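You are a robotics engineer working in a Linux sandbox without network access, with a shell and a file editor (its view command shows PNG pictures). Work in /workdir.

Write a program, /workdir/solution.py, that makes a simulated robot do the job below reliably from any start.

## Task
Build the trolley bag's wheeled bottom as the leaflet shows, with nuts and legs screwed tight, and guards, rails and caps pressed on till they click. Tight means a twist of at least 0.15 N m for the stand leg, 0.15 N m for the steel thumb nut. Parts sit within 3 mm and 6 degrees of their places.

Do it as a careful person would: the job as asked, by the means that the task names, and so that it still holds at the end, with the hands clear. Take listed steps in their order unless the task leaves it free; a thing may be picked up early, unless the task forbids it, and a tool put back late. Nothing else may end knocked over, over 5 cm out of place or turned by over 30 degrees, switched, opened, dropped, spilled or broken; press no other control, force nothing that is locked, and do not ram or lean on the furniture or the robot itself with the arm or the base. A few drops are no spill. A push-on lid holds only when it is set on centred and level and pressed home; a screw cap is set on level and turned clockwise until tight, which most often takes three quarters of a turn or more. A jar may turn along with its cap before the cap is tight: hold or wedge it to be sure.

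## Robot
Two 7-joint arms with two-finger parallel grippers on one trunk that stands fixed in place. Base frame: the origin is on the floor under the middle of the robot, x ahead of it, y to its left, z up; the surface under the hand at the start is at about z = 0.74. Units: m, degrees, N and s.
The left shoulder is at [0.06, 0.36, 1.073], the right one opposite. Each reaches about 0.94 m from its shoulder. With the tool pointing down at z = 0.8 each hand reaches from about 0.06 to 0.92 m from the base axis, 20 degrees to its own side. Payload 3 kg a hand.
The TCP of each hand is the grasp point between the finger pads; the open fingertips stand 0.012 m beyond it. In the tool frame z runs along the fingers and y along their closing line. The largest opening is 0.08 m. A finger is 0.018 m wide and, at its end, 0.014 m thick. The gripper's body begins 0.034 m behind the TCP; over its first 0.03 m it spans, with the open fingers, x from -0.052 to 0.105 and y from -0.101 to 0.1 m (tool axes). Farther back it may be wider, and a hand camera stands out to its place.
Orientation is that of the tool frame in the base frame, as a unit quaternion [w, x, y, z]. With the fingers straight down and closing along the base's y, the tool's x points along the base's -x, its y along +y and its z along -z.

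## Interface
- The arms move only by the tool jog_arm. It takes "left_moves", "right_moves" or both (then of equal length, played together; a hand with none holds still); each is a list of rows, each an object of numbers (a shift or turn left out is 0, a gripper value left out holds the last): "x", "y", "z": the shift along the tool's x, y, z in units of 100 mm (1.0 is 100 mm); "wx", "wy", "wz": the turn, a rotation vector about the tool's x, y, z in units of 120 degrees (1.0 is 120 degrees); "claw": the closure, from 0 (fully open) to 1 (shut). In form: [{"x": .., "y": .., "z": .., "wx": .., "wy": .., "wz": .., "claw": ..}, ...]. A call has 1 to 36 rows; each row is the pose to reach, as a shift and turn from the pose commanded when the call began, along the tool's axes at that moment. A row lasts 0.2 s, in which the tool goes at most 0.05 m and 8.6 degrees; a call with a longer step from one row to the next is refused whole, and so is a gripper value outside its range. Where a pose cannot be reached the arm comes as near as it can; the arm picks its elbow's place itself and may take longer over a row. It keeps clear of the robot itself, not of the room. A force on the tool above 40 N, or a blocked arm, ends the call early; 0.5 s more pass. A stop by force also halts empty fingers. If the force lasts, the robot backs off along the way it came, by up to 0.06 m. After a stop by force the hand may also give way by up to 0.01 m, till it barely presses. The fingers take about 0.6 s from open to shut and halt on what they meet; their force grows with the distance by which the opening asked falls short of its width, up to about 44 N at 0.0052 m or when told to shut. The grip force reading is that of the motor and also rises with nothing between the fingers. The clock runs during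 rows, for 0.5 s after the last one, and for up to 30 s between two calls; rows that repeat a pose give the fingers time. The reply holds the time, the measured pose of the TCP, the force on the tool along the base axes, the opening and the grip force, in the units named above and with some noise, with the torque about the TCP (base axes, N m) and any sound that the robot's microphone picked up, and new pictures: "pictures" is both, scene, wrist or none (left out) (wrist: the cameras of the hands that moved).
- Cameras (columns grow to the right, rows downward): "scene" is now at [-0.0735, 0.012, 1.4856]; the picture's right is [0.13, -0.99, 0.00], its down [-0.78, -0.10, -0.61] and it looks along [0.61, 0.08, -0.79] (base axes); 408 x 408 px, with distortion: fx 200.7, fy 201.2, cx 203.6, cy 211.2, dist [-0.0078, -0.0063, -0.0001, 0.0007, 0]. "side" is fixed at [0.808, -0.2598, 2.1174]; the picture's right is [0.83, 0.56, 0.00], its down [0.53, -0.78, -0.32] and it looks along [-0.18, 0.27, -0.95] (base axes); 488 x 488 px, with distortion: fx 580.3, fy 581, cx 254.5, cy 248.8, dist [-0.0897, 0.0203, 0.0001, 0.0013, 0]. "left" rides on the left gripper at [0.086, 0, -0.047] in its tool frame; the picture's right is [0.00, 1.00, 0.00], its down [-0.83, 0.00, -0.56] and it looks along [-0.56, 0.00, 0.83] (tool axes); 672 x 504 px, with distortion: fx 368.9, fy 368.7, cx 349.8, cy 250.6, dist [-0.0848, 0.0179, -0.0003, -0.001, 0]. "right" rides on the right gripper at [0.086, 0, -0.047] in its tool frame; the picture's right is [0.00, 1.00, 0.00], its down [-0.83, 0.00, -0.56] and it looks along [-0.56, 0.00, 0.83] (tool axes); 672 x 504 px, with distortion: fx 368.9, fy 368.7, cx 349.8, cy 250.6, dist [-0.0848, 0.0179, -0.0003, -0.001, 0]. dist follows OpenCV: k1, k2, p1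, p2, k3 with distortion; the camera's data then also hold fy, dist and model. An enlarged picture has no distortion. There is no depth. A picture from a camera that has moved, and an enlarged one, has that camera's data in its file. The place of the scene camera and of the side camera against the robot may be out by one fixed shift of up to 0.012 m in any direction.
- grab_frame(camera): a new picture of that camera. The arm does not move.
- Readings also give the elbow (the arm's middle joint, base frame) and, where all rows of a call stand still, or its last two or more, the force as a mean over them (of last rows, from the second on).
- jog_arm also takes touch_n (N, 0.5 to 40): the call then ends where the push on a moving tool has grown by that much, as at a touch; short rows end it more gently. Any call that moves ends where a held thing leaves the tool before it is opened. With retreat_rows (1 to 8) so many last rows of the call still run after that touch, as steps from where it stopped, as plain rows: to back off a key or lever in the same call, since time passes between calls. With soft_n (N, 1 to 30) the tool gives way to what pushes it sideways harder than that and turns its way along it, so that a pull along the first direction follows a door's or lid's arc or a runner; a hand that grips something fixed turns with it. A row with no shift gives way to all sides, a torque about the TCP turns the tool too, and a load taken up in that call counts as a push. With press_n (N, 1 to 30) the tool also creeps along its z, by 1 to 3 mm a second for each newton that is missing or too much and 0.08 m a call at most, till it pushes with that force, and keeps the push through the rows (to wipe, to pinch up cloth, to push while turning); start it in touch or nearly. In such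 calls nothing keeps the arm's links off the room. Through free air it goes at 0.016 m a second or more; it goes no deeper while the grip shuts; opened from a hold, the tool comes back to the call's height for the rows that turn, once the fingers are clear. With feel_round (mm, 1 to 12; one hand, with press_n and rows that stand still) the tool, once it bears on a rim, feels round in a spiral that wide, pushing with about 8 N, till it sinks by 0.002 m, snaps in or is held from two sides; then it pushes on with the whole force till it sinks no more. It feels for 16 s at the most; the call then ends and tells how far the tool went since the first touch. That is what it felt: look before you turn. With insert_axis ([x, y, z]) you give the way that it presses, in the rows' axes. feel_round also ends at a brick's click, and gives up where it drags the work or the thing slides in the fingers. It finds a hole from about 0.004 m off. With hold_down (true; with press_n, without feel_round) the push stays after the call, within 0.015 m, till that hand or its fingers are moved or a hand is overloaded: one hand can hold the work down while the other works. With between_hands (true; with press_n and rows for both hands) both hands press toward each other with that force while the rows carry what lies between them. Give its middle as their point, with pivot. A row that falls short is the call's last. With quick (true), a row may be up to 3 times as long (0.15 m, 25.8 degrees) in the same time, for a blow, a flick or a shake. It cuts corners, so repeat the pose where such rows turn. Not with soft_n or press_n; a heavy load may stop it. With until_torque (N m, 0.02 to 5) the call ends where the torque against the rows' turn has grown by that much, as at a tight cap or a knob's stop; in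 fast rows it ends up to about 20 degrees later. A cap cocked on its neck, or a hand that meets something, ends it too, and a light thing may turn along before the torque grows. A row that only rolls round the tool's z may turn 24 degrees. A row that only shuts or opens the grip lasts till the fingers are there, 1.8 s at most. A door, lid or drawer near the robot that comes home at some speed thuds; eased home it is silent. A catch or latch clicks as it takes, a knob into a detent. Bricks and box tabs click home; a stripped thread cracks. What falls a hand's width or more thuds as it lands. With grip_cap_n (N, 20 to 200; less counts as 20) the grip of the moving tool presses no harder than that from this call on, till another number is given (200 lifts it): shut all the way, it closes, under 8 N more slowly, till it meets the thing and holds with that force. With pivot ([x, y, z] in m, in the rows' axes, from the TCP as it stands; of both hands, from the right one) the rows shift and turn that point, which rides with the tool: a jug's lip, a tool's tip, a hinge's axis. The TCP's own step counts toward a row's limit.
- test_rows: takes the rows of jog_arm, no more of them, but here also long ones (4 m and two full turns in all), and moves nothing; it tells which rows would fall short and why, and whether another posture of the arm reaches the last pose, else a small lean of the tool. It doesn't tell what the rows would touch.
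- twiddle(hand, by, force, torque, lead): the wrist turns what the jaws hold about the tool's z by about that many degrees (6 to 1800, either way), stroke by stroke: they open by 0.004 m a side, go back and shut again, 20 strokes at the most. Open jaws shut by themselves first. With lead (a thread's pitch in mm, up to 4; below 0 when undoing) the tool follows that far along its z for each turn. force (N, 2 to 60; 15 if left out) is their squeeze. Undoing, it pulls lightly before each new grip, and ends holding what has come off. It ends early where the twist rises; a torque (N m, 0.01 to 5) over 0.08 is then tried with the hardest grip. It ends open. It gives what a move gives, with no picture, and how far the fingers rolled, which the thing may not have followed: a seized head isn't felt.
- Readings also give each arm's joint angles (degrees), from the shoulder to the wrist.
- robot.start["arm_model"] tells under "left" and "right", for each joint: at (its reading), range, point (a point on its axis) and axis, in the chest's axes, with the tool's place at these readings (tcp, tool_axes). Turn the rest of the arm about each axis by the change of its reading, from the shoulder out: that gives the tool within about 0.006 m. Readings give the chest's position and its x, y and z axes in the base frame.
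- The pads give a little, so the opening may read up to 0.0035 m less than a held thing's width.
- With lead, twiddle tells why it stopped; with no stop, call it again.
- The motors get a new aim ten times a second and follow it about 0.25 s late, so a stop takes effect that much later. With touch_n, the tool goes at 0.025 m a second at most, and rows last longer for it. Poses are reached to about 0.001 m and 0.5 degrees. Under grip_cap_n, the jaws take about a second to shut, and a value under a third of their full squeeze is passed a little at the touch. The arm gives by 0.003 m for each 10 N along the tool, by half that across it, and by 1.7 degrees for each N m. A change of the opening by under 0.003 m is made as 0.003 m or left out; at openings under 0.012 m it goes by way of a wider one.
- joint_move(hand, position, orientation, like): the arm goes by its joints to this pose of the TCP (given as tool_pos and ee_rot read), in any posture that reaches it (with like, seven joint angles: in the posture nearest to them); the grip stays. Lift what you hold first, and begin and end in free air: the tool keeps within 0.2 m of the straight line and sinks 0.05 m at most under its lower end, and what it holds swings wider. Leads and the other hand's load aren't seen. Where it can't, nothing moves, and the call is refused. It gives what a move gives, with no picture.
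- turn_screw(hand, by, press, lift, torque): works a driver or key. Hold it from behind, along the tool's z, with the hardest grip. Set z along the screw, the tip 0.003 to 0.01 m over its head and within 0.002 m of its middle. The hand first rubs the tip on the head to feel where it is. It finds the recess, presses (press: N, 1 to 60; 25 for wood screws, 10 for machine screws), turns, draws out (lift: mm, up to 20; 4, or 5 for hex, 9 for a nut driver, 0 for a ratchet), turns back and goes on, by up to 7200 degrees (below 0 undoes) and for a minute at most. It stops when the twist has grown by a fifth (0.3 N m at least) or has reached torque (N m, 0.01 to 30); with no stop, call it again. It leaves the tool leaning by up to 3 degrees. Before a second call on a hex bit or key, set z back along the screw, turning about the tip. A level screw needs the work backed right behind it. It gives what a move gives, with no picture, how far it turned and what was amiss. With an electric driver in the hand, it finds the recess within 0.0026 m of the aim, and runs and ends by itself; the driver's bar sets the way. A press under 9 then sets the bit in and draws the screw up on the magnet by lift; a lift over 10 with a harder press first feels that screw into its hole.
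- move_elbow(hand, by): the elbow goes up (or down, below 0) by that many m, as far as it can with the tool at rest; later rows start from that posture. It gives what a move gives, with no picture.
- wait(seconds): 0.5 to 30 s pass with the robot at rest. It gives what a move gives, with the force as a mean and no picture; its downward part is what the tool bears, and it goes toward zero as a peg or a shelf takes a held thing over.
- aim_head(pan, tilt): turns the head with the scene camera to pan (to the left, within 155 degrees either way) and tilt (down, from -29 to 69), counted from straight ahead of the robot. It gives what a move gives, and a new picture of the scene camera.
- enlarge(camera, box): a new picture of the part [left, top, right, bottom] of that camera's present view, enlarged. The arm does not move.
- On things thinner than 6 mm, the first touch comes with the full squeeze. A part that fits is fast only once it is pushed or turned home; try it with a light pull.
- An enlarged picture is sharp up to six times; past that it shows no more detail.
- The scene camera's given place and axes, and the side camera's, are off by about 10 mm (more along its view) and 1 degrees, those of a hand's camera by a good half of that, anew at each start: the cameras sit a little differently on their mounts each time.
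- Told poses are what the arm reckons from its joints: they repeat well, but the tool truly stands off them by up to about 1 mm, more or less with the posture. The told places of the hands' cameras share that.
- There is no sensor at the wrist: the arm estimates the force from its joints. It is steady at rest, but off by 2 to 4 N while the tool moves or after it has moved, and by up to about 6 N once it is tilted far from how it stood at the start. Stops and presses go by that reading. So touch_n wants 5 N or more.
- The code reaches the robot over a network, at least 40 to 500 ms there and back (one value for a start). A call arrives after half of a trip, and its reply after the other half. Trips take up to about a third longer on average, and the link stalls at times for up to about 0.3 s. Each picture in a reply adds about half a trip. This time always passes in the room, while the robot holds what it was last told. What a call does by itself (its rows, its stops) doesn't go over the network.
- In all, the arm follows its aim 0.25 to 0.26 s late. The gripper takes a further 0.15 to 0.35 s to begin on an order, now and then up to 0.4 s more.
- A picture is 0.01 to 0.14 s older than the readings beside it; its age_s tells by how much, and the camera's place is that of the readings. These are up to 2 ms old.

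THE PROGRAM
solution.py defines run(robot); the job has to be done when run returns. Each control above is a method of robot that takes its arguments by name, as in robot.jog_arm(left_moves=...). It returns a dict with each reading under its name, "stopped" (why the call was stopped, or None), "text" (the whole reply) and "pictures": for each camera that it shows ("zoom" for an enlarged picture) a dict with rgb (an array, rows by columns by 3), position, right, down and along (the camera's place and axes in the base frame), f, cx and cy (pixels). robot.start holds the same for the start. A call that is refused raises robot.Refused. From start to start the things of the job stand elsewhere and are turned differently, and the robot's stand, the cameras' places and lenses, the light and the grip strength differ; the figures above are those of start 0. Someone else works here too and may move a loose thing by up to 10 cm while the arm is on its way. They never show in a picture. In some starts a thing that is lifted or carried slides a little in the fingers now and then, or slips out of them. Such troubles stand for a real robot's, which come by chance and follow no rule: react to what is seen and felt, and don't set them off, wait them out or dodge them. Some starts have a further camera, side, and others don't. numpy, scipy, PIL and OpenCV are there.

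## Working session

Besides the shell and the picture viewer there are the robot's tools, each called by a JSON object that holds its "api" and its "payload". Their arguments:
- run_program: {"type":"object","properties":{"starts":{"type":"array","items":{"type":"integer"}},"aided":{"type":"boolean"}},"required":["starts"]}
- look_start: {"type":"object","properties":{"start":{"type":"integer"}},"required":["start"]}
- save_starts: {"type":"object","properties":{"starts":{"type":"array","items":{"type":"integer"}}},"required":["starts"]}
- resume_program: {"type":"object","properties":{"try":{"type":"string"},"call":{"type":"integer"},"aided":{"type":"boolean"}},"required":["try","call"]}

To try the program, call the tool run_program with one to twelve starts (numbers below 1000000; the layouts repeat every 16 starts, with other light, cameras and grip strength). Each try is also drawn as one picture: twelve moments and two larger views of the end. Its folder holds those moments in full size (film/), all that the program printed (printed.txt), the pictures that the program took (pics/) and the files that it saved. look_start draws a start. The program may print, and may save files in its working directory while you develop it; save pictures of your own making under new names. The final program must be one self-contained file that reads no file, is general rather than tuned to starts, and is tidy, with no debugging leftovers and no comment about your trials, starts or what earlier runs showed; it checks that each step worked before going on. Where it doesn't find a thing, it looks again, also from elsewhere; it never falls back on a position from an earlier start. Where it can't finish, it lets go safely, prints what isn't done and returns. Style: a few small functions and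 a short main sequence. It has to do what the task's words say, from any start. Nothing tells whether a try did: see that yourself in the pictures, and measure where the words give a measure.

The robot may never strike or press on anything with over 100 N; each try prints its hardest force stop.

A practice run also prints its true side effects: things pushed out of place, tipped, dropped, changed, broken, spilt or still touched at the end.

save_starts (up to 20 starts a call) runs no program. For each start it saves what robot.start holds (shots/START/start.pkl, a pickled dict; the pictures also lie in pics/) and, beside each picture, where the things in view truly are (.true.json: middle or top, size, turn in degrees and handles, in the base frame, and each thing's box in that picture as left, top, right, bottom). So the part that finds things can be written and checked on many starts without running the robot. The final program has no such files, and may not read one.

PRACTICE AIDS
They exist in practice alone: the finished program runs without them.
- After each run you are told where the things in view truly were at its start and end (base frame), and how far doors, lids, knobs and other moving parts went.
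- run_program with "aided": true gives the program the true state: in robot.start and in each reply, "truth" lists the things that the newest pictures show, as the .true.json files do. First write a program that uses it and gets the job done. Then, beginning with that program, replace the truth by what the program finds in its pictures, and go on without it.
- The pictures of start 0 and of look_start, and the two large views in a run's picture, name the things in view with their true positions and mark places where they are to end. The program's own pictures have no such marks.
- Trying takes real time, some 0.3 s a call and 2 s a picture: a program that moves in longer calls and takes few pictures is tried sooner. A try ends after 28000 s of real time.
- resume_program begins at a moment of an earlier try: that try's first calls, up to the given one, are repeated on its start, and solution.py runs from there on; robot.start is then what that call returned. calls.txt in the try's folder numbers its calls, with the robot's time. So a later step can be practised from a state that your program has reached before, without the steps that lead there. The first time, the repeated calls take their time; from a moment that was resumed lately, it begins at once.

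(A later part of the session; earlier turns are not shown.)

```bash
cd /workdir && cat src/d_motion.py src/e_plan.py
```

```text
# ---------------------------------------------------------------- moving

PLAIN_POSTURE = [-34, -25, 0, 150, 0, 55, -14]


class Trouble(Exception):
    """A step has failed; it may be tried again after a new look."""


def tool_pose(position, yaw, pitch=0, roll=0):
    return shift(*position) @ turn("z", yaw) @ turn("y", pitch) @ turn("x", roll) @ DOWN


class Arm:
    """One arm with its hand camera. Poses are in the bench's axes, which calibration ties to the arm's own."""

    def __init__(self, robot, side):
        self.robot, self.side = robot, side
        self.sign = 1 if side == "left" else -1
        self.reading = robot.start
        self.frame, self.sag, self.mount_error = np.eye(4), np.eye(4), np.eye(4)
        self.white, self.other, self.clicked = None, None, False
        self.rest = tool_pose((0.36, 0.56 * self.sign, 1.0), 20 * self.sign)

    def read(self, name):
        return self.reading[f"{self.side}_{name}"]

    @property
    def pose(self):
        T = shift(*self.read("tool_pos"))
        T[:3, :3] = Rotation.from_quat(np.roll(self.read("ee_rot"), -1)).as_matrix()
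        return self.sag @ self.frame @ T

    @property
    def shoulder(self):
        return self.frame[:3, 3] + (0.06, 0.36 * self.sign, 1.073)

    @property
    def opening(self):
        return self.read("grip_width")

    def holds(self, width):
        """Whether the shut fingers stand as on a thing of this width in mm."""
        return abs(self.opening / MM - width + 0.8) < 2.2

    def at(self, T):
        miss = untwist(inv(self.pose) @ T)
        return norm(miss[:3]) < 0.02 and norm(miss[3:]) < 0.1

    def bearing(self, point):
        return np.degrees(np.arctan2(point[..., 1] - self.shoulder[1], point[..., 0] - self.shoulder[0]))

    def angles(self, T):
        """Yaw, pitch and roll of tool poses, the yaw counted within the wrist's range."""
        yaw, pitch, roll = np.degrees([np.arctan2(-T[..., 1, 0], -T[..., 0, 0]), np.arcsin(T[..., 2, 0]),
                                       np.arctan2(T[..., 2, 1], -T[..., 2, 2])])
        middle = self.bearing(T[..., :3, 3]) - 45 * self.sign
        return np.array([middle + (yaw - middle + 180) % 360 - 180, pitch, roll])

    def wrist(self, T, upward=1):
        """The middle of the wrist at tool poses; it stands out from the tool's axis toward the shoulder."""
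        axis = T[..., :3, 2]
        top = T[..., :3, 3] - 0.207 * axis
        way = (self.shoulder - top) * (1, 1, upward)
        return top + 0.088 * unit(way - np.sum(way * axis, -1, keepdims=True) * axis)

    def strain(self, T):
        """How awkward tool poses are: 0 is easy, and over 1 is out of reach."""
        stretch = norm(self.wrist(T) - self.shoulder, axis=-1)
        spin = abs(self.angles(T)[0] - self.bearing(T[..., :3, 3]) + 45 * self.sign)
        spin = spin + (angle(T[..., :3, 2], (0, 0, -1)) - 10).clip(0, 40)
        across = -self.sign * self.bearing(T[..., :3, 3])
        return np.max([(stretch - 0.66) / 0.055, (0.3 - stretch) / 0.1, (spin - 110) / 45, (across - 48) / 17], 0).clip(0)

    def rows(self, poses):
        rows = []
        for T in poses:
            v = untwist(inv(self.pose) @ T)
            rows.append(dict(zip(("x", "y", "z", "wx", "wy", "wz"), [*v[:3] * 10, *np.degrees(v[3:]) / 120])))
        return rows

    def call(self, control, **arguments):
        try:
            self.reading = {**self.reading, **control(**arguments)}
        except self.robot.Refused as refusal:
            raise Trouble(f"the {self.side} arm refuses a move ({refusal})") from refusal
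        self.clicked |= any(sound in self.reading["text"].partition("heard")[2] for sound in ("snap", "click"))

    def jog(self, rows, **options):
        """Plays rows and returns why they were stopped, or None."""
        self.call(self.robot.jog_arm, **{f"{self.side}_moves": rows}, **options)
        note(self, rows, options)  #DEV
        return self.reading["stopped"]

    def line(self, start, end, step=0.045):
        """Poses from start to end, near enough to one another to serve as rows."""
        a, b = np.r_[start[:3, 3], self.angles(start)], np.r_[end[:3, 3], self.angles(end)]
        n = int(max(norm(b[:3] - a[:3]) / step, np.abs(b[3:] - a[3:]).sum() / 8)) + 1
        return [tool_pose(p[:3], *p[3:]) for p in np.linspace(a, b, n + 1)[1:]]

    def path(self, corners, step=0.045):
        return [T for a, b in zip((self.pose, *corners), corners) for T in self.line(a, b, step)]

    def go(self, *corners, step=0.045, **options):
        """Moves along straight lines through the corners; returns why it was stopped, or None."""
        path = self.path(corners, step)
        for _ in range(8):
            stopped = self.jog(self.rows(path[:21]), **options)
            if stopped or len(path) <= 21:
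                return stopped
            path = self.path(path[21:22], step) + path[22:]
        return "it does not get there"

    def settle(self, T):
        """Takes up what a move has left undone; the arm moves in whole mm along the base's axes."""
        for _ in range(3):
            miss = (T[:3, 3] - self.pose[:3, 3]) / MM
            step = np.where(abs(miss) > 0.6, np.rint(miss), 0) * MM
            aim = (T if norm(untwist(inv(self.pose) @ T)[3:]) > 0.01 else self.pose).copy()
            aim[:3, 3] = self.pose[:3, 3] + step
            if np.allclose(aim, self.pose) or self.go(aim):
                break
        return norm(self.pose[:3, 3] - T[:3, 3]) < 2 * MM

    def route(self, T):
        """The corners of the easier way to T: straight there, or with the hand upright while it turns."""
        middle = (self.pose[:3, 3] + T[:3, 3]) / 2
        ways = [T], [tool_pose(middle, self.angles(S)[0]) for S in (self.pose, T)] + [T]
        return min(ways, key=lambda way: max(1, self.strain(np.array(self.path(way))).max()))

    def travel(self, T, height):
        """Goes up to the height, across, and down to T, once the other arm is out of the way."""
        self.other.park()
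        if self.go(*(shift(z=max(0, height - S[2, 3])) @ S for S in (self.pose, *self.route(T))), T):
            raise Trouble(f"the {self.side} arm was stopped on its way")

    def grip(self, opening):
        self.jog([{"claw": float(np.clip(1 - opening / 0.08, 0, 1))}])

    def look(self, screens=()):
        """A new picture. The camera's told place is steadier than the tool's, so the tool's is tied to it."""
        self.call(self.robot.grab_frame, camera=self.side)
        view = View(self.reading["pictures"][self.side])
        view.told = self.frame @ view.told
        view.pose = view.told @ self.mount_error
        view.tool = view.told @ inv(CAMERA)
        self.sag = shift(*view.tool[:3, 3] - self.pose[:3, 3]) @ self.sag
        view.screens = [(fingers(self.opening, 4 if self.white is None else 0.5), view.tool), *screens]
        keep(self, view)  #DEV
        return view

    def vantage(self, target, distance, pitch=25, swing=0):
        """An easy tool pose from which the camera sees the target, from about as steeply as asked, or None."""
        poses = []
        for less, more in product((0, 12, 25, 40), (0, 30, -30)):
            T = tool_pose((0, 0, 0), self.bearing(target) + swing + more, pitch - less)
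            poses.append(shift(*target - apply(T @ CAMERA, (0, -0.12 * distance, distance))) @ T)
        return min(poses, key=lambda T: max(self.strain(T), 0.7))

    def twisted(self):
        """Whether the upper arm or the forearm has wound up on the way."""
        return max(map(abs, self.read("joint angles")[2:5:2])) > 45

    def parked(self):
        return self.at(self.rest)

    def park(self):
        """Takes the hand out of the way, and there lets a twisted arm go back to its plain posture."""
        if not self.parked():
            self.go(shift(z=max(0, 0.93 - self.pose[2, 3])) @ self.pose, self.rest)
        if self.twisted() or not self.parked():
            orientation = np.roll(Rotation.from_matrix(self.rest[:3, :3]).as_quat(), 1)
            with suppress(Trouble):
                self.call(self.robot.joint_move, hand=self.side, position=self.rest[:3, 3].tolist(),
                          orientation=orientation.tolist(), like=PLAIN_POSTURE)
            note(self, [], {"joint_move": 1})  #DEV


# ---------------------------------------------------------------- planning

STOP_COST = 10
EDGE_SPOTS = [(x, k * (145 - d)) for k in (1, -1) for d in (15, 19) for x in (-42, -50)]
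EDGE_SPOTS += [(d - 105, y) for d in (15, 19) for y in (-70, 0, 70)]
SPOTS = EDGE_SPOTS + [(x, y) for x in (-6, 60) for y in (0, 50, -50)] + [(-150, y) for y in (0, 50, -50, 100, -100)]


@dataclass(eq=False)
class Grasp:
    tool: np.ndarray  # the tool's pose in the part's axes
    width: float
    cost: float


@dataclass(eq=False)
class Move:
    """An arm takes a part and puts it at a goal, given in the base's axes; that is its seat if the move is final."""
    arm: Arm
    grasp: Grasp
    spin: np.ndarray  # the turn of the part onto itself that brings it under the grasp
    goal: np.ndarray
    final: bool
    stroke: float = 0  # how far the hand can turn the part on its seat


@lru_cache(maxsize=None)
def grasps(kind):
    """The grasps for a kind. A leaning finger grips with its lower corner, and at the upper end of the part."""
    found, upright, middle = [], turn("x", -kind.rests[0]), kind.shape.middle[2] / MM
    leans = range(-min(kind.lean, 170), kind.lean + 1, 10)
    rolls = (0, 3, -3) if kind.lean < 90 and not kind.round else (0,)
    offsets = sorted({0, kind.aside, -kind.aside})
    for (n, (z, yaw, width, over)), lean, roll, x in product(enumerate(kind.holds), leans, rolls, offsets):
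        height = middle + (z - middle) * np.clip(2 * np.cos(np.radians(lean)), -1, 1)
        corner = 5 * np.sin(np.radians(2 * lean)) * (height < 10)
        tool = upright @ shift(x * MM, 0, height * MM) @ turn("z", yaw) @ turn("y", lean) @ turn("x", roll) @ DOWN
        depths = [(over, 0), (0.6 * over, 1.2), (0.2 * over, 2.4)] + [(3.3 - z, 7)] * (3.3 < z < 7 and lean % 180 == 0)
        found += [Grasp(tool @ shift(corner * MM, 0, (depth + width / 2 * abs(np.radians(roll)) - 12) * MM),
                        width, cost + 3 * n + abs(roll) + 8 * (x != 0)) for depth, cost in depths]
    return found


def spins(kind):
    """The turns that leave a part looking the same and standing the same way."""
    stance = turn("x", kind.rests[0])
    step = 15 if kind.round and kind.rests[0] == 0 else 180
    return np.array([inv(stance) @ turn("z", a) @ stance for a in range(0, 360, step)])


class Planner:
    """Chooses arms and grasps for one part among the other things on the bench; later attempts choose more freely."""

    def __init__(self, arms, bench, part, attempt=0):
        self.arms, self.bench, self.kind = arms, bench, part.kind
        self.grasps, self.spins = grasps(part.kind), spins(part.kind)
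        self.grasp_costs = np.array([g.cost for g in self.grasps])
        self.whim = lambda shape, rng=np.random.default_rng(attempt): min(attempt, 4) * rng.random(shape)
        heights = bench.heights(without=part).astype(np.float32)
        self.margins = [(cv2.dilate(heights, disc(m * CELL)), cost) for m, cost in ((0, 5), (1, 1.5), (3, 0))]
        self.wrist_floor = cv2.dilate(heights, np.ones((61, 61))) + 0.07

    def crowding(self, tools, width):
        """What it costs that the hand comes near things at these poses; infinite where it touches them."""
        costs, i = np.full(len(tools), np.inf), np.arange(len(tools))
        tools = tools.astype(np.float32)
        points = hand_points(width) @ tools[:, :3, :3].transpose(0, 2, 1) + tools[:, None, :3, 3]
        for heights, cost in self.margins:
            i = i[(points[i, :, 2] - heights[cells(points[i])]).min(1) > 0.6 * MM]
            costs[i] = cost
        return costs

    def effort(self, arm, tools):
        """What it costs an arm to stand at these poses and to rise from them; infinite where it cannot."""
        strain, wrist = np.maximum(arm.strain(tools), arm.strain(shift(z=0.08) @ tools)), arm.wrist(tools, upward=0)
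        cost = 3 * strain ** 2 + abs(arm.angles(tools)[0] - arm.bearing(tools[:, :3, 3])) / 120
        return np.where((strain <= 1) & (wrist[:, 2] > self.wrist_floor[cells(wrist)]), cost, np.inf)

    def costs(self, poses, lean_cost=lambda lean: lean / 15, steepest=64):
        """The cost of holding the part at each pose with each arm and each grasp."""
        costs = np.full((len(poses), len(self.arms), len(self.grasps)), np.inf)
        for g, grasp in enumerate(self.grasps):
            tools = poses @ grasp.tool
            lean = angle(tools[:, :3, 2], (0, 0, -1))
            i = np.flatnonzero((lean < steepest) & (abs(tools[:, 2, 1]) < 0.62))
            costs[i, :, g] = np.transpose([self.effort(arm, tools[i]) + lean_cost(lean[i]) for arm in self.arms])
            i = i[costs[i, :, g].min(1) < np.inf]
            costs[i, :, g] += self.crowding(tools[i], grasp.width)[:, None]
        return costs + self.whim(costs.shape)

    def mountings(self, seat):
        """The costs at the seat by (stroke, spin, arm, grasp), and those strokes."""
        poses = shift(z=self.kind.drop * MM) @ seat @ self.spins
        if self.kind.finish != "screw":
            return self.costs(poses, lambda lean: lean / 6, 41)[None], [0]
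        costs, steps = self.costs(poses, lambda lean: lean ** 2 / 14, 21), np.arange(3, 11)
        return np.array([np.max([np.roll(costs, k, 0) for k in range(n + 1)], 0) + 12 / n for n in steps]), 15 * steps

    def stands(self):
        """The ways to lay the part on a free and flat spot, each as the list of poses that look the same."""
        shape, ground, found = self.kind.shape, self.bench.ground(), []
        firm = grown(self.bench.on_mat(), -20 * MM)
        lowest, highest = cv2.erode(ground * firm, disc(3 * CELL)), self.margins[-1][0]
        for spot, roll in product(SPOTS, self.kind.rests[:3 if self.kind.lean > 60 else 1]):
            x, y, _ = apply(self.bench.base, np.array([*spot, 0]) * MM)
            z = ground[cells((x, y))]
            for yaw in range(0, 360 if roll % 180 else 1 if self.kind.round else 180, 15):
                poses = resting(shape, roll, heading(self.bench.base) + yaw, x, y, z) @ self.spins
                under = cells(apply(poses[0], shape.points))
                if highest[under].max() - lowest[under].min() < MM:
                    found.append(poses[abs(poses[:, 2, 1]) < 0.01] if len(poses) > 2 else poses)
        return found

    def next_move(self, pose, seat):
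        """The first move on the cheapest way from a pose to the seat, or None."""
        picks, (mountings, strokes) = self.costs(pose @ self.spins), self.mountings(seat)
        start, finish = picks.min(0) + self.grasp_costs, mountings.min((0, 1)) + 2 * self.grasp_costs
        onward = finish
        stands = self.stands() if (start + finish).min() > start.min() + finish.min() + STOP_COST else []
        if stands:
            poses, ends, drop = np.concatenate(stands), np.cumsum([len(s) for s in stands])[:-1], self.kind.drop
            places = {z: np.split(self.costs(shift(z=z * MM) @ poses), ends) for z in {drop, 0}}
            setting, taking = (np.array([p.min(0) for p in places[z]]) for z in (drop, 0))
            for _ in range(3):
                stops = setting + STOP_COST + (taking + self.grasp_costs + onward).min((1, 2), keepdims=True)
                onward = np.minimum(finish, stops.min(0))
        a, g = np.unravel_index((start + onward).argmin(), start.shape)
        log("cost", round((start + onward)[a, g], 1), "direct", round((start + finish).min(), 1), "start", round(start.min(), 1), "finish", round(finish.min(), 1), len(stands))  #DEV
        if start[a, g] + onward[a, g] == np.inf:
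            return None
        pick = self.arms[a], self.grasps[g], self.spins[picks[:, a, g].argmin()]
        if onward[a, g] < finish[a, g]:
            n = stops[:, a, g].argmin()
            return Move(*pick, inv(self.bench.base) @ stands[n][places[drop][n][:, a, g].argmin()], False)
        k, s = np.unravel_index(mountings[..., a, g].argmin(), mountings.shape[:2])
        return Move(*pick, inv(self.bench.base) @ seat @ self.spins[s], True, strokes[k])
```

```bash
cd /workdir && cat src/f_job.py src/z_dev.py
```

```text
# ---------------------------------------------------------------- getting ready

ATTEMPTS = 6


def floor(bench, poses, load=()):
    """The height of the hand that clears everything at these poses; load: points of a held part, in the tool's axes."""
    points = np.vstack([hand_points(80), *load])
    heights = cv2.dilate(bench.heights(), disc(12 * MM))
    return 0.02 + max((heights[cells(p)] - p[:, 2]).max() for p in (apply(T, points) - (0, 0, T[2, 3]) for T in poses))


def fly(arm, bench, T, load=()):
    """Goes to T, just high enough to clear everything even if the load slides down in the fingers."""
    for afresh in (arm.twisted() and not len(load), True):
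        if afresh:
            arm.park()
        arm.travel(T, min(1.05, floor(bench, [arm.pose, *arm.path(arm.route(T), 0.02)], load) + 0.015))
        if arm.at(T):
            return
    raise Trouble(f"the {arm.side} arm does not get to the place")


def look_at(arm, bench, target, distance, pitch, swing=0):
    """A view of the target, taken with open fingers from a place clear of everything."""
    T = arm.vantage(target, distance, pitch, swing)
    fly(arm, bench, shift(z=max(0, floor(bench, [T]) - T[2, 3])) @ T)
    if arm.opening < 0.079:
        arm.grip(0.08)
    return arm.look()


def nearest(arms, point):
    return min(arms, key=lambda arm: norm(arm.shoulder - point))


def locate_base(arm):
    """Looks for the base from high up, from one place after another."""
    for x, y, swing in ((0.58, 0, 0), (0.62, 0.1, 40), (0.55, -0.1, -40), (0.72, 0, 0), (0.45, 0, 0)):
        arm.travel(arm.vantage(np.array([x, y, TABLE]), 0.55, 20, swing), 1.0)
        view = arm.look()
        base = find_base(view, mat_colour(view))
        if base is not None:
            return base
    raise Trouble("the base is not to be seen")


def calibrate(arm, base):
    """Measures how the arm's camera is mounted, and returns the base's pose as this arm sees it."""
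    for attempt in range(3):
        TAG[0] = "cal"  #DEV
        base = locate_base(arm) if attempt or base is None else base
        views = []
        for distance, pitch, swing in ((0.3, 25, 0), (0.3, 25, -70), (0.19, 10, 70), (0.24, -15, 0)):
            target = base[:3, 3] + (-0.02, 0.02 * arm.sign, 0)
            arm.travel(arm.vantage(target, distance, pitch, swing * arm.sign), 0.88)
            views.append(arm.look())
        error, base = hand_eye(views, base)
        for view in views:
            view.pose = view.told @ error
        log("cal", arm.side, untwist(error).round(4), base[:3, 3].round(4), [round(v.agreement(BASE, base)[0], 2) for v in views])  #DEV
        if min(support(view, BASE, base) for view in views) > 0.5:
            arm.mount_error, arm.white = error, mat_colour(views[0])
            return base
    raise Trouble(f"the {arm.side} camera could not be calibrated")


def survey(arm, bench, attempt=0):
    """Views of the bench on the arm's side; each attempt looks from other places."""
    TAG[0] = "survey"  #DEV
    views = []
    offset = 0.025 * min(attempt, 3) * np.array([np.cos(2.4 * attempt), np.sin(2.4 * attempt)])
    spots = [(0.1, 0.02), (0.09, 0.3), (-0.1, 0.3)] + [(-0.12, 0.05)] * (attempt > 0) + [(0, 0.5)] * (attempt > 1)
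    for x, y in spots + offset:
        views.append(look_at(arm, bench, bench.base[:3, 3] + (x, y * arm.sign, -0.02), 0.36, 25))
        bench.colours(views[-1], arm.white)
    return views


def get_ready(arms):
    """Calibrates both cameras on the base and takes stock of the bench."""
    bench, views = None, []
    for arm in arms:
        base = calibrate(arm, bench and bench.base)
        bench = bench or Bench(base)
        arm.frame = shift(*(bench.base - base)[:3, 3].clip(-6 * MM, 6 * MM))
        views += [(view, arm.white) for view in survey(arm, bench)]
    for view, white in views:
        bench.notice(view, white)
    log([(p.kind.name, round(p.trust, 2), round(tilt(p.kind, p.pose))) for p in bench.loose])  #DEV
    return bench


def find_base_again(arm, bench):
    TAG[0] = "base again"  #DEV
    for _ in range(3):
        if bench.follow_base(look_at(arm, bench, bench.base[:3, 3], 0.3, 25)):
            return
        base = locate_base(arm)
        bench.put_base(min(base, base @ turn("z", 180), key=lambda T: norm(T - bench.base)))
    raise Trouble("the base cannot be made out")


def look_round(arms, bench, kind, attempt):
    """Finds the loose parts anew, and searches more widely where none of the kind turns up."""
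    views = [(view, arm.white) for arm in sorted(arms, key=Arm.parked) for view in survey(arm, bench, attempt)]
    for lost in (None, kind):
        if not (lost and bench.lying(kind)):
            for view, white in views:
                bench.notice(view, white, lost)
    log([(p.kind.name, round(p.trust, 2), round(tilt(p.kind, p.pose))) for p in bench.loose])  #DEV


# ---------------------------------------------------------------- taking and setting

def settled(kind, T):
    """A measured pose, set exactly level where it is so within what the pictures can tell."""
    stance = turn("x", kind.rests[0])
    if kind.name == "nut" and T[2, 2] < 0:
        T = T @ about(kind.shape.middle, turn("x", 180))
    T = tidied(kind, T)
    if kind.name == "wheel":
        T = T if T[2, 1] > 0 else T @ turn("z", 180)
    level = levelled(T @ inv(stance)) @ stance
    level = shift(*apply(T, kind.shape.middle) - apply(level, kind.shape.middle)) @ level
    return level if abs(apply(T - level, kind.shape.corners)[:, 2]).max() < 2.3 * MM else T


def measure(bench, part, views):
    """Fits a part's pose to several views, all of which have to show it there; it may also lie rolled over."""
    views, shape = [view.behind(bench.near(part)) for view in views], part.shape
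    rolls = [0] + [180] * (180 in part.kind.rests) + [90, 270] * (shape is RAIL)
    starts = [part.pose @ about(shape.middle, turn("x", roll)) for roll in rolls]
    fits = [Part(part.kind, fit(shape, T, views, (3, 3, 3, 5, 5, 5), WIDE[2:])) for T in starts]
    pose = max(fits, key=lambda p: merit(p, views)).pose
    part.trust = min(support(view, shape, pose) for view in views)
    log("measure", part.kind.name, (apply(pose, shape.middle) * 1e3).round(1), round(tilt(part.kind, settled(part.kind, pose)), 1), round(tilt(part.kind, tidied(part.kind, pose)), 1), [round(support(v, shape, pose), 2) for v in views], [round(merit(p, views)) for p in fits])  #DEV
    record("measure", part.kind, pose, views)  #DEV
    if part.trust < 0.42:
        bench.loose.remove(part)
        raise Trouble(f"the {part.kind.name} is not where it was seen")
    part.pose = settled(part.kind, pose)


def inspect(arm, bench, part):
    """Looks at a part from close by and from two sides; returns it as now seen, and the views."""
    TAG[0] = "inspect " + part.kind.name  #DEV
    views = [look_at(arm, bench, part.middle, 0.2, 22)]
    bench.notice(views[0], arm.white)
    found = [p for p in bench.lying(part.kind) if norm(p.middle - part.middle) < 0.03]
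    if not found:
        raise Trouble(f"the {part.kind.name} is no longer where it was")
    part = min(found, key=lambda p: norm(p.middle - part.middle))
    views.append(look_at(arm, bench, part.middle, 0.17, -8))
    measure(bench, part, views)
    return part, views


def above(tool, by):
    """A tool pose drawn back upward, square to the fingers' closing line."""
    return shift(*by * unit(np.array([0, 0, 1]) - tool[2, 1] * tool[:3, 1])) @ tool


def approach(arms, bench, part, seat, attempt):
    """Brings a hand over a part, having measured it; returns the part and its next move."""
    arm = nearest(arms, part.middle)
    part, views = inspect(arm, bench, part)
    for _ in range(3):
        planned = part.pose
        move = Planner(arms, bench, part, attempt).next_move(planned, bench.base @ seat.pose)
        if not move:
            raise Trouble(f"there is no way to bring the {part.kind.name} to its place")
        log("plan", move.arm.side, move.final, move.arm.angles(planned @ move.spin @ move.grasp.tool).round(), move.arm.angles(bench.base @ move.goal @ move.grasp.tool).round(), (move.goal[:3, 3] * 1e3).round(), round(tilt(part.kind, move.goal)), move.grasp.cost, move.stroke)  #DEV
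        if move.arm is not arm:
            arm, views = move.arm, [look_at(move.arm, bench, part.middle, 0.2, 15)]
        tool = planned @ move.spin @ move.grasp.tool
        fly(arm, bench, above(tool, 0.05))
        TAG[0] = "over " + part.kind.name  #DEV
        views.append(arm.look())
        measure(bench, part, views)
        move.spin = min(spins(part.kind), key=lambda s: norm(part.pose @ s @ move.grasp.tool - tool))
        if norm(untwist(inv(tool) @ part.pose @ move.spin @ move.grasp.tool)[3:]) < np.radians(10):
            return part, move
    raise Trouble(f"the {part.kind.name} cannot be made out")


def close_on(arm, tool, width):
    """Lets the open fingers down to a pose and shuts them on a thing of this width in mm."""
    if abs(arm.opening / MM - width - 7) > 2:
        arm.grip((width + 7) * MM)
    arm.go(above(tool, 0.024))
    arm.settle(above(tool, 0.024))
    arm.go(tool, step=4 * MM, touch_n=9)
    if norm(arm.pose[:3, 3] - tool[:3, 3]) > 2.5 * MM:
        raise Trouble("the fingers do not get down to the part")
    miss = untwist(inv(arm.pose) @ tool)
    arm.grip(0)
    log("taken", round(arm.opening / MM - width, 1), (miss * (1e3, 1e3, 1e3, 57, 57, 57)).round(1))  #DEV
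    if not arm.holds(width):
        raise Trouble("the fingers have missed the part")
    return miss


def release(arm, width):
    """Opens the fingers just enough, and rises."""
    arm.grip(max(width * MM, arm.opening * (arm.opening > (width + 8) * MM)) + 7 * MM)
    clear = above(arm.pose, 0.035)
    arm.go(clear)
    if arm.pose[2, 3] < clear[2, 3] - 3 * MM:
        arm.go(clear)


def in_hand(view, kind, held):
    """A held part's pose in the tool's axes, measured again. Small shifts along the line of sight count less."""
    expected = view.tool @ held
    starts = [expected, view.slide(kind.shape, expected, 30, view.tool[:3, 1])]
    pose, _ = best_fit(kind.shape, starts, view, (1.5, 0.3, 1.5, 0.6, 2, 0.3), axes=view.tool)
    slip = untwist(inv(view.tool) @ pose @ inv(held))
    record("hover", kind, pose, [view])  #DEV
    log("held", kind.name, (slip * (1e3, 1e3, 1e3, 57, 57, 57)).round(1), round(support(view, kind.shape, pose), 2))  #DEV
    if support(view, kind.shape, pose) < 0.38 or norm(slip[:3]) > 5 * MM or norm(slip[3:]) > np.radians(10):
        raise Trouble(f"the {kind.name} has slipped in the fingers")
    return shift(-0.6 * slip[0].clip(-MM, MM)) @ twist(slip) @ held


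def hover(bench, kind, move, held):
    """Carries a part to above its goal and looks again at both; returns how it is held, and where it has to go."""
    arm = move.arm
    arm.go(above(arm.pose, 0.02))
    fly(arm, bench, shift(z=(kind.lead + 22) * MM) @ bench.base @ move.goal @ inv(held), apply(held, kind.shape.points))
    TAG[0] = "hover " + kind.name  #DEV
    view = arm.look()
    held = in_hand(view, kind, held)
    view = view.behind([(kind.shape, view.tool @ held)])
    if not bench.follow_base(view) and move.final:
        raise Trouble("the base has moved")
    goal = bench.base @ move.goal
    for shape, cradle in bench.built():
        if shape is CRADLE and norm((cradle - goal)[:2, 3]) < 5 * MM:
            seen = view.behind([(s, T) for s, T in bench.built() if s in (NUT, WHEEL)])
            host = fit(CRADLE, cradle, [seen], (0.5, 0.5, 0.2, 0.05, 0.05, 0.5))
            log("host", (untwist(inv(cradle) @ host) * (1e3, 1e3, 1e3, 57, 57, 57)).round(1), np.round(seen.agreement(CRADLE, host), 2))  #DEV
            goal = host @ inv(cradle) @ goal
    return held, goal


def lower(arm, tool, lead):
    """Lets the hand down to a pose, from lead mm above it, till it bears; returns by how many mm it falls short."""
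    start = shift(z=(lead + 3) * MM) @ tool
    arm.go(start)
    if not arm.settle(start):
        raise Trouble(f"the {arm.side} arm does not get to the place")
    arm.go(shift(z=tool[2, 3] - arm.pose[2, 3] - 4 * MM) @ arm.pose, step=1.5 * MM, touch_n=7)
    log("lowered", ((arm.pose[:3, 3] - tool[:3, 3]) * 1e3).round(1))  #DEV
    return (arm.pose[2, 3] - tool[2, 3]) / MM


def push(arm, force, **options):
    """Pushes straight down for a moment."""
    arm.jog([{"z": 0}] * 6, press_n=force, insert_axis=(-arm.pose[2, :3]).tolist(), **options)


def set_on(bench, kind, move, held):
    """Lowers a held part to its goal, feeling for the pins where it has to; returns the part's pose."""
    play = {"screw": kind.lead + 2, "click": 3}.get(move.final and kind.finish, 2.5 + kind.drop)
    for _ in range(3):
        held, place = hover(bench, kind, move, held)
        tool = place @ inv(held)
        short = lower(move.arm, tool, kind.lead)
        if short > play and move.final and kind.finish != "screw":
            push(move.arm, 12, feel_round=3)
            short = (move.arm.pose[2, 3] - tool[2, 3]) / MM
            log("felt", ((move.arm.pose[:3, 3] - tool[:3, 3]) * 1e3).round(1))  #DEV
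        if short <= play or move.arm.clicked:
            return place
    raise Trouble(f"the {kind.name} does not go down to its place")


def put_back(arm, bench, part, tool):
    """Sets a held part down where the hand, at this pose, took it."""
    arm.go(above(arm.pose, 0.02))
    fly(arm, bench, shift(z=0.03) @ tool, apply(inv(tool) @ part.pose, part.shape.points))
    lower(arm, tool, 20)
    bench.loose.append(part)


# ---------------------------------------------------------------- fastening

def swing(tool, axis, degrees):
    """A tool pose turned clockwise about the upright axis through a point, or about its own z if that is all but it."""
    if angle(tool[:3, 2], (0, 0, -1)) < 2.5:
        return tool @ turn("z", degrees)
    return about(axis, turn("z", -degrees)) @ tool


def stroke_poses(tool, axis, stroke):
    steps = int(np.ceil(stroke / (20 if angle(tool[:3, 2], (0, 0, -1)) < 2.5 else 8.4)))
    return [swing(tool, axis, a) for a in np.linspace(0, stroke, steps + 1)]


def wind(move, axis):
    """Makes as many strokes as one call holds, bearing down on the way there; True where the twist stopped it."""
    there = stroke_poses(move.arm.pose, axis, move.stroke)
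    rows = move.arm.rows([shift(z=-2 * MM) @ T for T in (*there, there[-1])] + there[::-1] + there[:1])
    rows[len(there)]["claw"], rows[-1]["claw"] = 1 - (move.grasp.width + 6) / 80, 1
    return bool(move.arm.jog(rows * (36 // len(rows)), until_torque=0.25))


def tighten(bench, seat, move, axis):
    """Turns on in small steps. The part is tight where it resists for long, forces the fingers apart or turns the base."""
    arm, twists, openings = move.arm, [], []

    def base_heading():
        bench.follow_base(arm.look([(seat.shape, bench.base @ seat.pose)]))
        return heading(bench.base)

    TAG[0] = "tighten"  #DEV
    arm.jog(arm.rows([shift(z=-2 * MM) @ arm.pose]))
    start = base_heading()
    for step in range(1, int(min(move.stroke, 75) / 3) + 1):
        arm.jog(arm.rows([swing(arm.pose, axis, 3)]))
        twists.append(arm.read("wrist_torque")[2])
        openings.append(arm.opening)
        resists = sum(twists[-6:]) / 6 > 0.3
        spreads = step > 2 and openings[-2] > min(openings[:-1]) + 0.15 * MM
        drags = (step % 5 == 0 or sum(twists[-2:]) / 2 > 0.22) and (start - base_heading() + 180) % 360 > 181.3
        if resists or spreads or drags:
            break
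    log("tight" if resists or spreads or drags else "loose", seat.kind.name, int(resists), int(spreads), int(drags), round(start - heading(bench.base), 1), *[f"{t * 100:.0f}/{o * 1e4 % 100:.0f}" for t, o in zip(twists, openings)])  #DEV
    return resists or spreads or drags


def screw(bench, seat, move):
    """Turns a part that stands on its thread till it is tight, and looks at it between the turns."""
    arm, width, gaps, wound, stopped = move.arm, move.grasp.width, [], False, False
    while len(gaps) < 30:
        TAG[0] = "screw"  #DEV
        gaps.append(bench.gap(seat, arm.look()))
        if gaps[-1] is None:
            raise Trouble(f"the {seat.kind.name} is not on its thread")
        place = bench.base @ move.goal
        try:
            close_on(arm, shift(z=1.5 * MM) @ place @ move.grasp.tool, width)
            wound = not (wound and gaps[-1] < (2 if stopped else 1.0))
            if wound:
                stopped = any(wind(move, place[:3, 3]) for _ in range(int(np.clip(gaps[-1] / 1.2, 1, 3))))
            elif tighten(bench, seat, move, place[:3, 3]):
                return
        finally:
            release(arm, width)
    raise Trouble(f"the {seat.kind.name} does not get tight")


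def press(arm):
    """Presses a held part down, harder and harder, till it clicks."""
    for force in (15, 22, 30):
        if not arm.clicked:
            push(arm, force)
            log("pressed", force, arm.clicked, (arm.pose[:3, 3] * 1e3).round(1))  #DEV
    if not arm.clicked:
        raise Trouble("the part does not click home")


# ---------------------------------------------------------------- the job

def transfer(bench, part, seat, move):
    """Carries out a move and lets go; on its seat the part is first pressed home or started on its thread."""
    arm, kind, grasp = move.arm, part.kind, move.grasp
    try:
        miss = close_on(arm, part.pose @ move.spin @ grasp.tool, grasp.width)
        bench.loose.remove(part)
        origin, arm.clicked = arm.pose, False
        try:
            place = set_on(bench, kind, move, twist(miss * (1, 0, 1, 0, 1, 0)) @ inv(grasp.tool))
        except Trouble:
            if arm.opening > 4 * MM:
                put_back(arm, bench, part, origin)
            raise
        if move.final and kind.finish == "screw":
            arm.jog(arm.rows(stroke_poses(shift(z=-MM) @ arm.pose, place[:3, 3], move.stroke)), until_torque=0.35)
        if move.final and kind.finish == "click":
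            press(arm)
            seat.fast = True
    finally:
        release(arm, grasp.width)
    return Part(kind, place)


def bring(arms, bench, seat, attempt):
    """Brings a loose part to its seat, by way of other places where it has to be turned over or passed on."""
    alike = bench.lying(seat.kind)
    if not alike:
        raise Trouble(f"no {seat.kind.name} is to be seen")
    alike.sort(key=lambda p: -p.trust - 0.2 * (norm(p.middle - bench.base[:3, 3]) < 0.17))
    part = alike[attempt // 2 % len(alike)]
    for _ in range(7):
        part, move = approach(arms, bench, part, seat, attempt)
        part = transfer(bench, part, seat, move)
        if move.final:
            return move
        bench.loose.append(part)
    raise Trouble(f"the {seat.kind.name} does not stay upright")


def resume(arms, bench, seat, attempt):
    """Takes stock after a failed step; returns a move for going on where the part is on its seat, else None."""
    arm = nearest(arms, (bench.base @ seat.pose)[:3, 3])
    find_base_again(arm, bench)
    TAG[0] = "seat"  #DEV
    middle = apply(bench.base @ seat.pose, seat.shape.middle)
    views = [look_at(arm, bench, middle, 0.17, 5 * (attempt % 3), swing) for swing in (35, -35)]
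    gaps, place = [bench.gap(seat, view) for view in views], bench.base @ seat.pose
    there = None not in gaps and {"screw": True, "click": False, "": min(gaps) < 2.5}[seat.kind.finish]
    if not (there or seat.fast):
        bench.notice_stray(seat, views)
        return look_round(arms, bench, seat.kind, attempt)
    bench.loose = [p for p in bench.loose if norm(p.middle - middle) > 0.015]
    move = Planner(arms, bench, seat, attempt).next_move(place, place)
    if not (move and move.final):
        raise Trouble(f"there is no way to get at the {seat.kind.name}")
    fly(move.arm, bench, above(bench.base @ move.goal @ move.grasp.tool, 0.04), apply(inv(move.grasp.tool), seat.shape.points))
    return move


def mount(arms, bench, seat, attempt):
    """Puts a part on its seat and fastens it; it counts as mounted only where it is then seen there."""
    move = attempt and resume(arms, bench, seat, attempt) or bring(arms, bench, seat, attempt)
    if seat.kind.finish == "screw" and not seat.fast:
        screw(bench, seat, move)
        seat.fast = True
    TAG[0] = "check " + seat.kind.name  #DEV
    gap = bench.gap(seat, move.arm.look())
    if gap is None or gap > 2.5:
        seat.fast &= seat.kind.finish == "click"
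        raise Trouble(f"the {seat.kind.name} does not sit in its place")
    bench.mounted.append(seat)


def within_reach(arms, bench):
    """The base's pose, drawn toward the robot as far as it takes for an upright hand to reach every nut."""
    for pull in np.arange(0, 0.08, 0.005):
        base = shift(-pull) @ bench.base
        tools = np.array([tool_pose(apply(base, np.array([x, y, 20]) * MM), 0) for x, y in CRADLE_STUDS])
        if np.min([arm.strain(tools) for arm in arms], 0).max() < 0.3:
            break
    return base


def slide_base(arms, bench, target, attempt):
    """Draws the base across the mat by one of its cradles, unless it is near the target already."""
    def arrived():
        return norm((bench.base - target)[:3, 3]) < 12 * MM and abs(heading(inv(target) @ bench.base)) < 10

    if attempt:
        find_base_again(min(arms, key=Arm.parked), bench)
    if arrived():
        return
    TAG[0] = "slide"  #DEV
    grips = [p.pose @ shift(z=0.028) @ DOWN for p in bench.mounted if p.shape is CRADLE]
    arm, grip = min(product(arms, grips), key=lambda c: c[0].strain(np.array([bench.base, target]) @ c[1]).max())
    fly(arm, bench, above(bench.base @ grip, 0.05))
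    if not bench.follow_base(arm.look()):
        raise Trouble("the base has moved")
    try:
        close_on(arm, bench.base @ grip, 45)
        arm.go(shift(z=arm.pose[2, 3] - (target @ grip)[2, 3]) @ target @ grip, step=4 * MM, touch_n=15)
        bench.put_base(arm.pose @ inv(grip))
    finally:
        release(arm, 45)
    find_base_again(arm, bench)
    if not arrived():
        raise Trouble("the base does not slide into place")


def persist(step, *arguments):
    """Carries out a step, and begins it again where it fails."""
    for attempt in range(ATTEMPTS):
        try:
            return step(*arguments, attempt)
        except Trouble as trouble:
            print(f"Trying again: {trouble}.")
            log("TROUBLE", trouble)  #DEV
    return log("GIVING UP")  #DEV
    raise Trouble("a step keeps failing")


def build(arms, bench, todo):
    """Mounts the parts in the leaflet's order. For the screwing, the base is drawn within reach if need be."""
    home = bench.base
    home = HOME.setdefault(0, home)  #DEV
    while todo:
        dump(20 - len(todo), arms, bench, home=home)  #DEV
        kind = todo[0].kind
        if kind.name == "nut" and bench.missing(kind) == 4:
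            persist(slide_base, arms, bench, within_reach(arms, bench))
        if kind.name == "wheel" and bench.missing(kind) == 2:
            persist(slide_base, arms, bench, home)
        persist(mount, arms, bench, todo[0])
        todo.pop(0)


def run(robot):
    arms = [Arm(robot, "right"), Arm(robot, "left")]
    arms[0].other, arms[1].other = arms[::-1]
    todo = leaflet()
    try:
        build(arms, get_ready(arms), todo)
    except Trouble as trouble:
        print(f"Stopped, as {trouble}. Not done: {', '.join(seat.kind.name for seat in todo)}.")
    for arm in arms:
        arm.park()

def overlay(v,items,sc=2,crop=None,gain=1.3):
    im=cv2.resize((255*(v.rgb[...,::-1]/255.)**(1/gain)).astype(np.uint8),None,fx=sc,fy=sc,interpolation=cv2.INTER_CUBIC)
    allp=[np.zeros((0,2))]
    for sh,T,*txt in items:
        uv=(v.outline(sh,T)[1]+0.5)*sc-0.5; allp.append(uv)
        for p in uv: cv2.circle(im,(int(p[0]*16),int(p[1]*16)),10,(0,255,255),-1,cv2.LINE_AA,4)
        if txt and len(uv): cv2.putText(im,txt[0],tuple(int(a) for a in uv.min(0)),0,0.45,(255,255,255),1)
    a=np.vstack(allp)
    if crop is not None and len(a):
        lo=np.maximum(a.min(0)-crop,0).astype(int); hi=(a.max(0)+crop).astype(int)
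        im=im[lo[1]:hi[1],lo[0]:hi[0]]
    return im

import pickle as _pk
np.set_printoptions(suppress=True,linewidth=200,legacy='1.25')
LOG=[]; SHOTS=[0]; TAG=['']; HOME={}
def log(*a):
    with open('log.txt','a') as f: print(*a,file=f)
def note(arm,rows,options):
    r=arm.reading
    extra=[l[:260] for l in r['text'].split('\n') if l and not l.startswith(('left_','right_','left j','right j','chest','head','time'))]
    log('   .',r['time_s'],arm.side[0],len(rows),options or '',(arm.pose[:3,3]*1e3).round(1),arm.angles(arm.pose).round(1),arm.read('contact_force'),arm.read('wrist_torque')[2],arm.opening,'J',*np.rint(arm.read('joint angles')).astype(int),'E',round(arm.read('elbow')[2],2),*extra)
def keep(arm,view):
    SHOTS[0]+=1; p=dict(arm.reading['pictures'][arm.side]); p.update(side=arm.side,frame=arm.frame,mount_error=arm.mount_error,tool=arm.pose,opening=arm.opening,white=arm.white,tag=TAG[0])
    view.n=SHOTS[0]; _pk.dump(p,open(f'p{SHOTS[0]:03d}.pkl','wb')); log('   picture',SHOTS[0],TAG[0])
def reload(path):
    p=_pk.load(open(path,'rb')); v=View(p); v.told=p['frame']@v.told; v.pose=v.told@p['mount_error']; v.tool=p['tool']; v.opening=p['opening']; v.p=p
    return v

def dump(name,arms,bench,**more):
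    d=dict(arms={a.side:(a.frame,a.sag,a.mount_error,a.white,0) for a in arms},base=bench.base,mat=np.packbits(bench.mat),board=np.packbits(bench.board),
      loose=[(p.kind.name,p.pose,p.trust) for p in bench.loose],mounted=[(p.kind.name,p.pose,p.trust) for p in bench.mounted],time=max(a.reading['time_s'] for a in arms),**more)
    _pk.dump(d,open(f'state_{name}.pkl','wb')); log('STATE',name,d['time'])
def restore(d,robot):
    arms=[Arm(robot,s) for s in ('right','left')]; arms[0].other,arms[1].other=arms[::-1]
    for a in arms: a.frame,a.sag,a.mount_error,a.white,_=d['arms'][a.side]
    b=Bench(d['base']); b.mat,b.board=(np.unpackbits(d[k])[:b.mat.size].reshape(b.mat.shape)>0 for k in('mat','board'))
    b.loose,b.mounted=([Part(KINDS[n],T,t) for n,T,t in d[k]] for k in('loose','mounted'))
    return arms,b
NAMES={id(k.shape):n for n,k in {**KINDS,'base':SHELL}.items()}
def record(what,kind,pose,views):
    with open('obs.pkl','ab') as f: _pk.dump((what,kind.name,pose,[(v.n,[(NAMES[id(s)],T) for s,T in v.screens if id(s) in NAMES]) for v in views]),f)
def observations(run):
    out=[]
    with open(f'/workdir/runs/{run}/obs.pkl','rb') as f:
        while f.peek(1): out.append(_pk.load(f))
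    return out
def revive(run,n,screens=()):
    v=reload(f'/workdir/runs/{run}/p{n:03d}.pkl'); v.n=n; v.screens=[(fingers(v.opening,.5),v.told@inv(CAMERA))]+[({**KINDS,'base':SHELL}[k].shape,T) for k,T in screens]; return v
```

```bash
cd /workdir && sed -n 1,232p src/c_vision.py | sed -n 38,232p
```

```text
class View:
    """A picture with its camera's pose, and the things (shape, pose) known to stand in front of others."""

    def __init__(self, picture, screens=()):
        self.pose = self.told = camera_pose(picture)
        self.focal = np.array([picture["f"], picture["fy"]])
        self.centre, self.distortion = np.array([picture["cx"], picture["cy"]]), picture["dist"]
        self.screens = list(screens)
        self.rgb = picture["rgb"]
        self.image = blur(np.sqrt(self.rgb + 10.0), 0.8)
        self.grain = 2 * np.median(norm(self.image[:, 2:] - self.image[:, :-2], axis=2)) + 0.1

    @property
    def eye(self):
        return self.pose[:3, 3]

    def behind(self, things):
        """The same view with more things in front."""
        view = copy(self)
        view.screens = self.screens + things
        return view

    def unscreened(self):
        view = copy(self)
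        view.screens = []
        return view

    def pixels(self, points):
        """Where points given in the camera's axes appear."""
        x, y = (points[:, :2] / points[:, 2:].clip(MM)).clip(-1.3, 1.3).T
        k1, k2, p1, p2, _ = self.distortion
        r = x * x + y * y
        g = 1 + k1 * r + k2 * r * r
        bent = np.c_[x * g + 2 * p1 * x * y + p2 * (r + 2 * x * x), y * g + 2 * p2 * x * y + p1 * (r + 2 * y * y)]
        return bent * self.focal + self.centre

    def project(self, points):
        return self.pixels(apply(inv(self.pose), points))

    def inside(self, uv):
        return ((uv > 2) & (uv < np.array(self.rgb.shape[1::-1]) - 3)).all(-1)

    def outline(self, shape, T):
        """The edge points of a thing that show: in its own axes, as pixels, their normals and lengths."""
        i = shape.visible(apply(inv(T), self.eye))
        for other, S in self.screens:
            i = i[~other.hides(apply(inv(S) @ T, shape.points[i]), apply(inv(S), self.eye), 1.2 * MM)]
        uv = self.project(apply(T, shape.points[i]))
        along = 10 * (self.project(apply(T, shape.points[i] + shape.spans[i] / 10)) - uv)
        length = norm(along, axis=1) + 1e-9
        keep = self.inside(uv)
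        return shape.points[i][keep], uv[keep], (along[:, ::-1] * (-1, 1) / length[:, None])[keep], length[keep]

    def edges(self, uv, normal, reach):
        """How far along each normal the nearest strong edge lies, and its clearness from 0 to 1."""
        if not len(uv):
            return np.zeros(0), np.zeros(0)
        k = np.arange(-reach - 1, reach + 1.01, 0.5)
        at = (uv[:, None] + k[:, None] * normal[:, None]).astype(np.float32)
        line = cv2.remap(self.image, at, None, cv2.INTER_CUBIC, borderMode=cv2.BORDER_REPLICATE)
        g = norm(line[:, 2:] - line[:, :-2], axis=2)
        peak = (g[:, 1:-1] >= g[:, 2:]) & (g[:, 1:-1] > g[:, :-2])
        j = np.argmax(peak * np.sqrt(g[:, 1:-1]) * np.exp(-(k[2:-2] / reach) ** 2), 1) + 1
        a, b, c = (g[np.arange(len(uv)), j + d] for d in (-1, 0, 1))
        offset = k[j + 1] + (0.25 * (a - c) / np.minimum(a - 2 * b + c, -1e-6)).clip(-0.5, 0.5)
        return offset, peak.any(1) * b * b / (b * b + self.grain ** 2)

    def agreement(self, shape, T, ends=False):
        """The share of a thing's outline that the picture bears out, and that outline's length in pixels.

        With ends, only the edges count that run across most others, as a long thing's ends do.
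        """
        _, uv, normal, length = self.outline(shape, T)
        if ends:
            length = length * (normal @ np.linalg.eigh(normal.T * length @ normal)[1][:, 0]) ** 4
        offset, clear = self.edges(uv, normal, 2)
        return length @ (clear * np.exp(-offset ** 2 / 1.5)) / (length.sum() + (1 if ends else 10)), length.sum()

    def slide(self, shape, T, reach, across=(0, 0, 1)):
        """The pose shifted in a plane, by up to reach pixels, to where its outline fits best."""
        _, uv, normal, length = self.outline(shape, T)
        gx, gy = (cv2.Sobel(self.image, -1, *d, scale=1 / 8) for d in ((1, 0), (0, 1)))
        maps = []
        for a in np.arange(8) * np.pi / 8:
            g = np.sum((gx * np.cos(a) + gy * np.sin(a)) ** 2, 2)
            maps.append(np.pad(blur(g / (g + 4 * self.grain ** 2), 1), reach))
        votes = np.zeros((2 * reach + 1,) * 2)
        for (u, v), n, w in zip(np.rint(uv).astype(int), normal, length):
            votes += w * maps[round(np.arctan2(n[1], n[0]) * 8 / np.pi) % 8][v:v + len(votes), u:u + len(votes)]
        step = np.array(np.unravel_index(votes.argmax(), votes.shape))[::-1] - reach if len(uv) else np.zeros(2)
        sight = apply(T, shape.middle) - self.eye
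        moved = sight + self.pose[:3, :2] @ (step / self.focal) * (sight @ self.pose[:3, 2])
        return shift(*moved * (sight @ across) / (moved @ across) - sight) @ T

    def colour_map(self, white, z):
        """The colour's index (-1 where unseen) and the brightness of each cell of the plane at height z."""
        logs = np.log(blur(self.rgb, 0.9) + 6)
        chroma = logs[..., [0, 2]] - logs[..., 1:2] - white
        index = np.argmin([norm(chroma - c, axis=2) for c in COLOURS.values()], 0).astype(np.float32)
        for shape, T in self.screens:
            for solid in shape.solids:
                polygon = cv2.convexHull(self.project(apply(T, solid)).astype(np.int32))
                cv2.fillConvexPoly(index, polygon, -1)
                cv2.polylines(index, [polygon], True, -1, 7)
        at = self.project(np.c_[GRID.reshape(-1, 2), np.full(GRID.size // 2, z)]).reshape(GRID.shape).astype(np.float32)
        return (cv2.remap(index, at, None, cv2.INTER_NEAREST, borderValue=-1),
                cv2.remap(logs.mean(2), at, None, cv2.INTER_LINEAR))


def mat_colour(view):
    """The chroma of the green mat in this camera, which serves as its white balance."""
    logs = np.log(blur(view.rgb, 1.5) + 6).reshape(-1, 3)
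    chroma = logs[:, [0, 2]] - logs[:, 1:2]
    centre = np.array([-0.38, -0.12])
    for radius in (0.25, 0.15, 0.1):
        near = norm(chroma - centre, axis=1) < radius
        centre = np.median(chroma[near], 0) if near.any() else centre
    return centre


def adjust(sights, spread, reaches):
    """Fits numbers x, each within about its spread, till shapes lie on the pictures' edges.

    sights(x) lists triples of a view, a shape and that shape's pose in the camera's axes.
    """
    spread = np.asarray(spread, float)
    x = np.zeros(len(spread))
    for reach in reaches:
        found = []
        for view, shape, T in sights(x):
            points, uv, normal, length = view.outline(shape, view.pose @ T)
            offset, clear = view.edges(uv, normal, reach)
            found.append((points, uv + offset[:, None] * normal, normal, clear * np.minimum(length, 5) / 5))

        def misses(x):
            return np.concatenate([np.sum((view.pixels(apply(T, points)) - edge) * normal, 1)
                                   for (view, _, T), (points, edge, normal, _) in zip(sights(x), found)])

        miss = misses(x)
        slope = np.stack([(misses(x + 1e-3 * d) - miss) * 1e3 for d in np.diag(spread)], 1)
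        step = np.zeros(len(x))
        for scale in (reach, reach / 2, reach / 4):
            weight = np.concatenate([f[3] for f in found]) / (1 + ((miss + slope @ step) / scale) ** 2) / scale ** 2
            step = -np.linalg.solve(slope.T * weight @ slope + np.eye(len(x)), slope.T * weight @ miss + x / spread)
        x = x + step * spread
    return x


def fit(shape, T, views, spread, reaches=(5, 4, 3, 2, 2), axes=None):
    """The pose near T that matches the views best; spread: mm along, then degrees about, the axes."""
    axes = shift(*apply(T, shape.middle)) if axes is None else axes

    def moved(x):
        return axes @ twist(x) @ inv(axes) @ T

    spread = np.r_[np.array(spread[:3]) * MM, np.radians(spread[3:])] + 1e-6
    return moved(adjust(lambda x: [(v, shape, inv(v.pose) @ moved(x)) for v in views], spread, reaches))


def support(view, shape, T):
    """A view's agreement with a pose, allowing for the millimetre by which the camera's told place may be off."""
    T = fit(shape, T, [view], (1, 1, 1, 0, 0, 0), (3, 2))
    ends, length = view.agreement(shape, T, ends=True)
    return min(view.agreement(shape, T)[0], ends + 0.1 if length > 20 else 1)


def best_fit(shape, starts, view, spread, reaches=WIDE, axes=None):
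    """The best of the fits from several starts, and its agreement; the first start is favoured."""
    poses = [fit(shape, T, [view], spread, reaches, axes) for T in starts]
    shares = np.array([view.agreement(shape, T)[0] for T in poses])
    k = np.argmax(shares + 0.06 * (np.arange(len(poses)) == 0))
    return poses[k], shares[k]


def levelled(T):
    """The nearest pose whose z axis is upright."""
    return shift(*T[:3, 3]) @ turn("z", heading(T))


def hand_eye(views, base):
    """The error of a hand camera's mount, and the base's pose, from views of the base and the open fingers."""
    marks = np.array([(*p, 0) for p in LEG_STUDS + CRADLE_STUDS]) * MM
    x, seen, base = np.zeros(12), [], levelled(base)
    spread = np.array([0.006] * 3 + [0.01] * 3 + [0.02] * 3 + [1e-5, 1e-5, 0.05])

    def misses(x):
        rows = [(apply(v.told @ twist(x[:6]) @ T, marks) - apply(base @ twist(x[6:]), marks)) / norm(T[:3, 3]) / 0.002
                for v, T in seen]
        return np.r_[np.ravel(rows), x / spread]

    for view in views:
        view.pose = view.told @ twist(x[:6])
        T = fit(BASE, view.slide(BASE, base @ twist(x[6:]), 30), [view], (10, 10, 10, 0.7, 0.7, 2), WIDE)
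```

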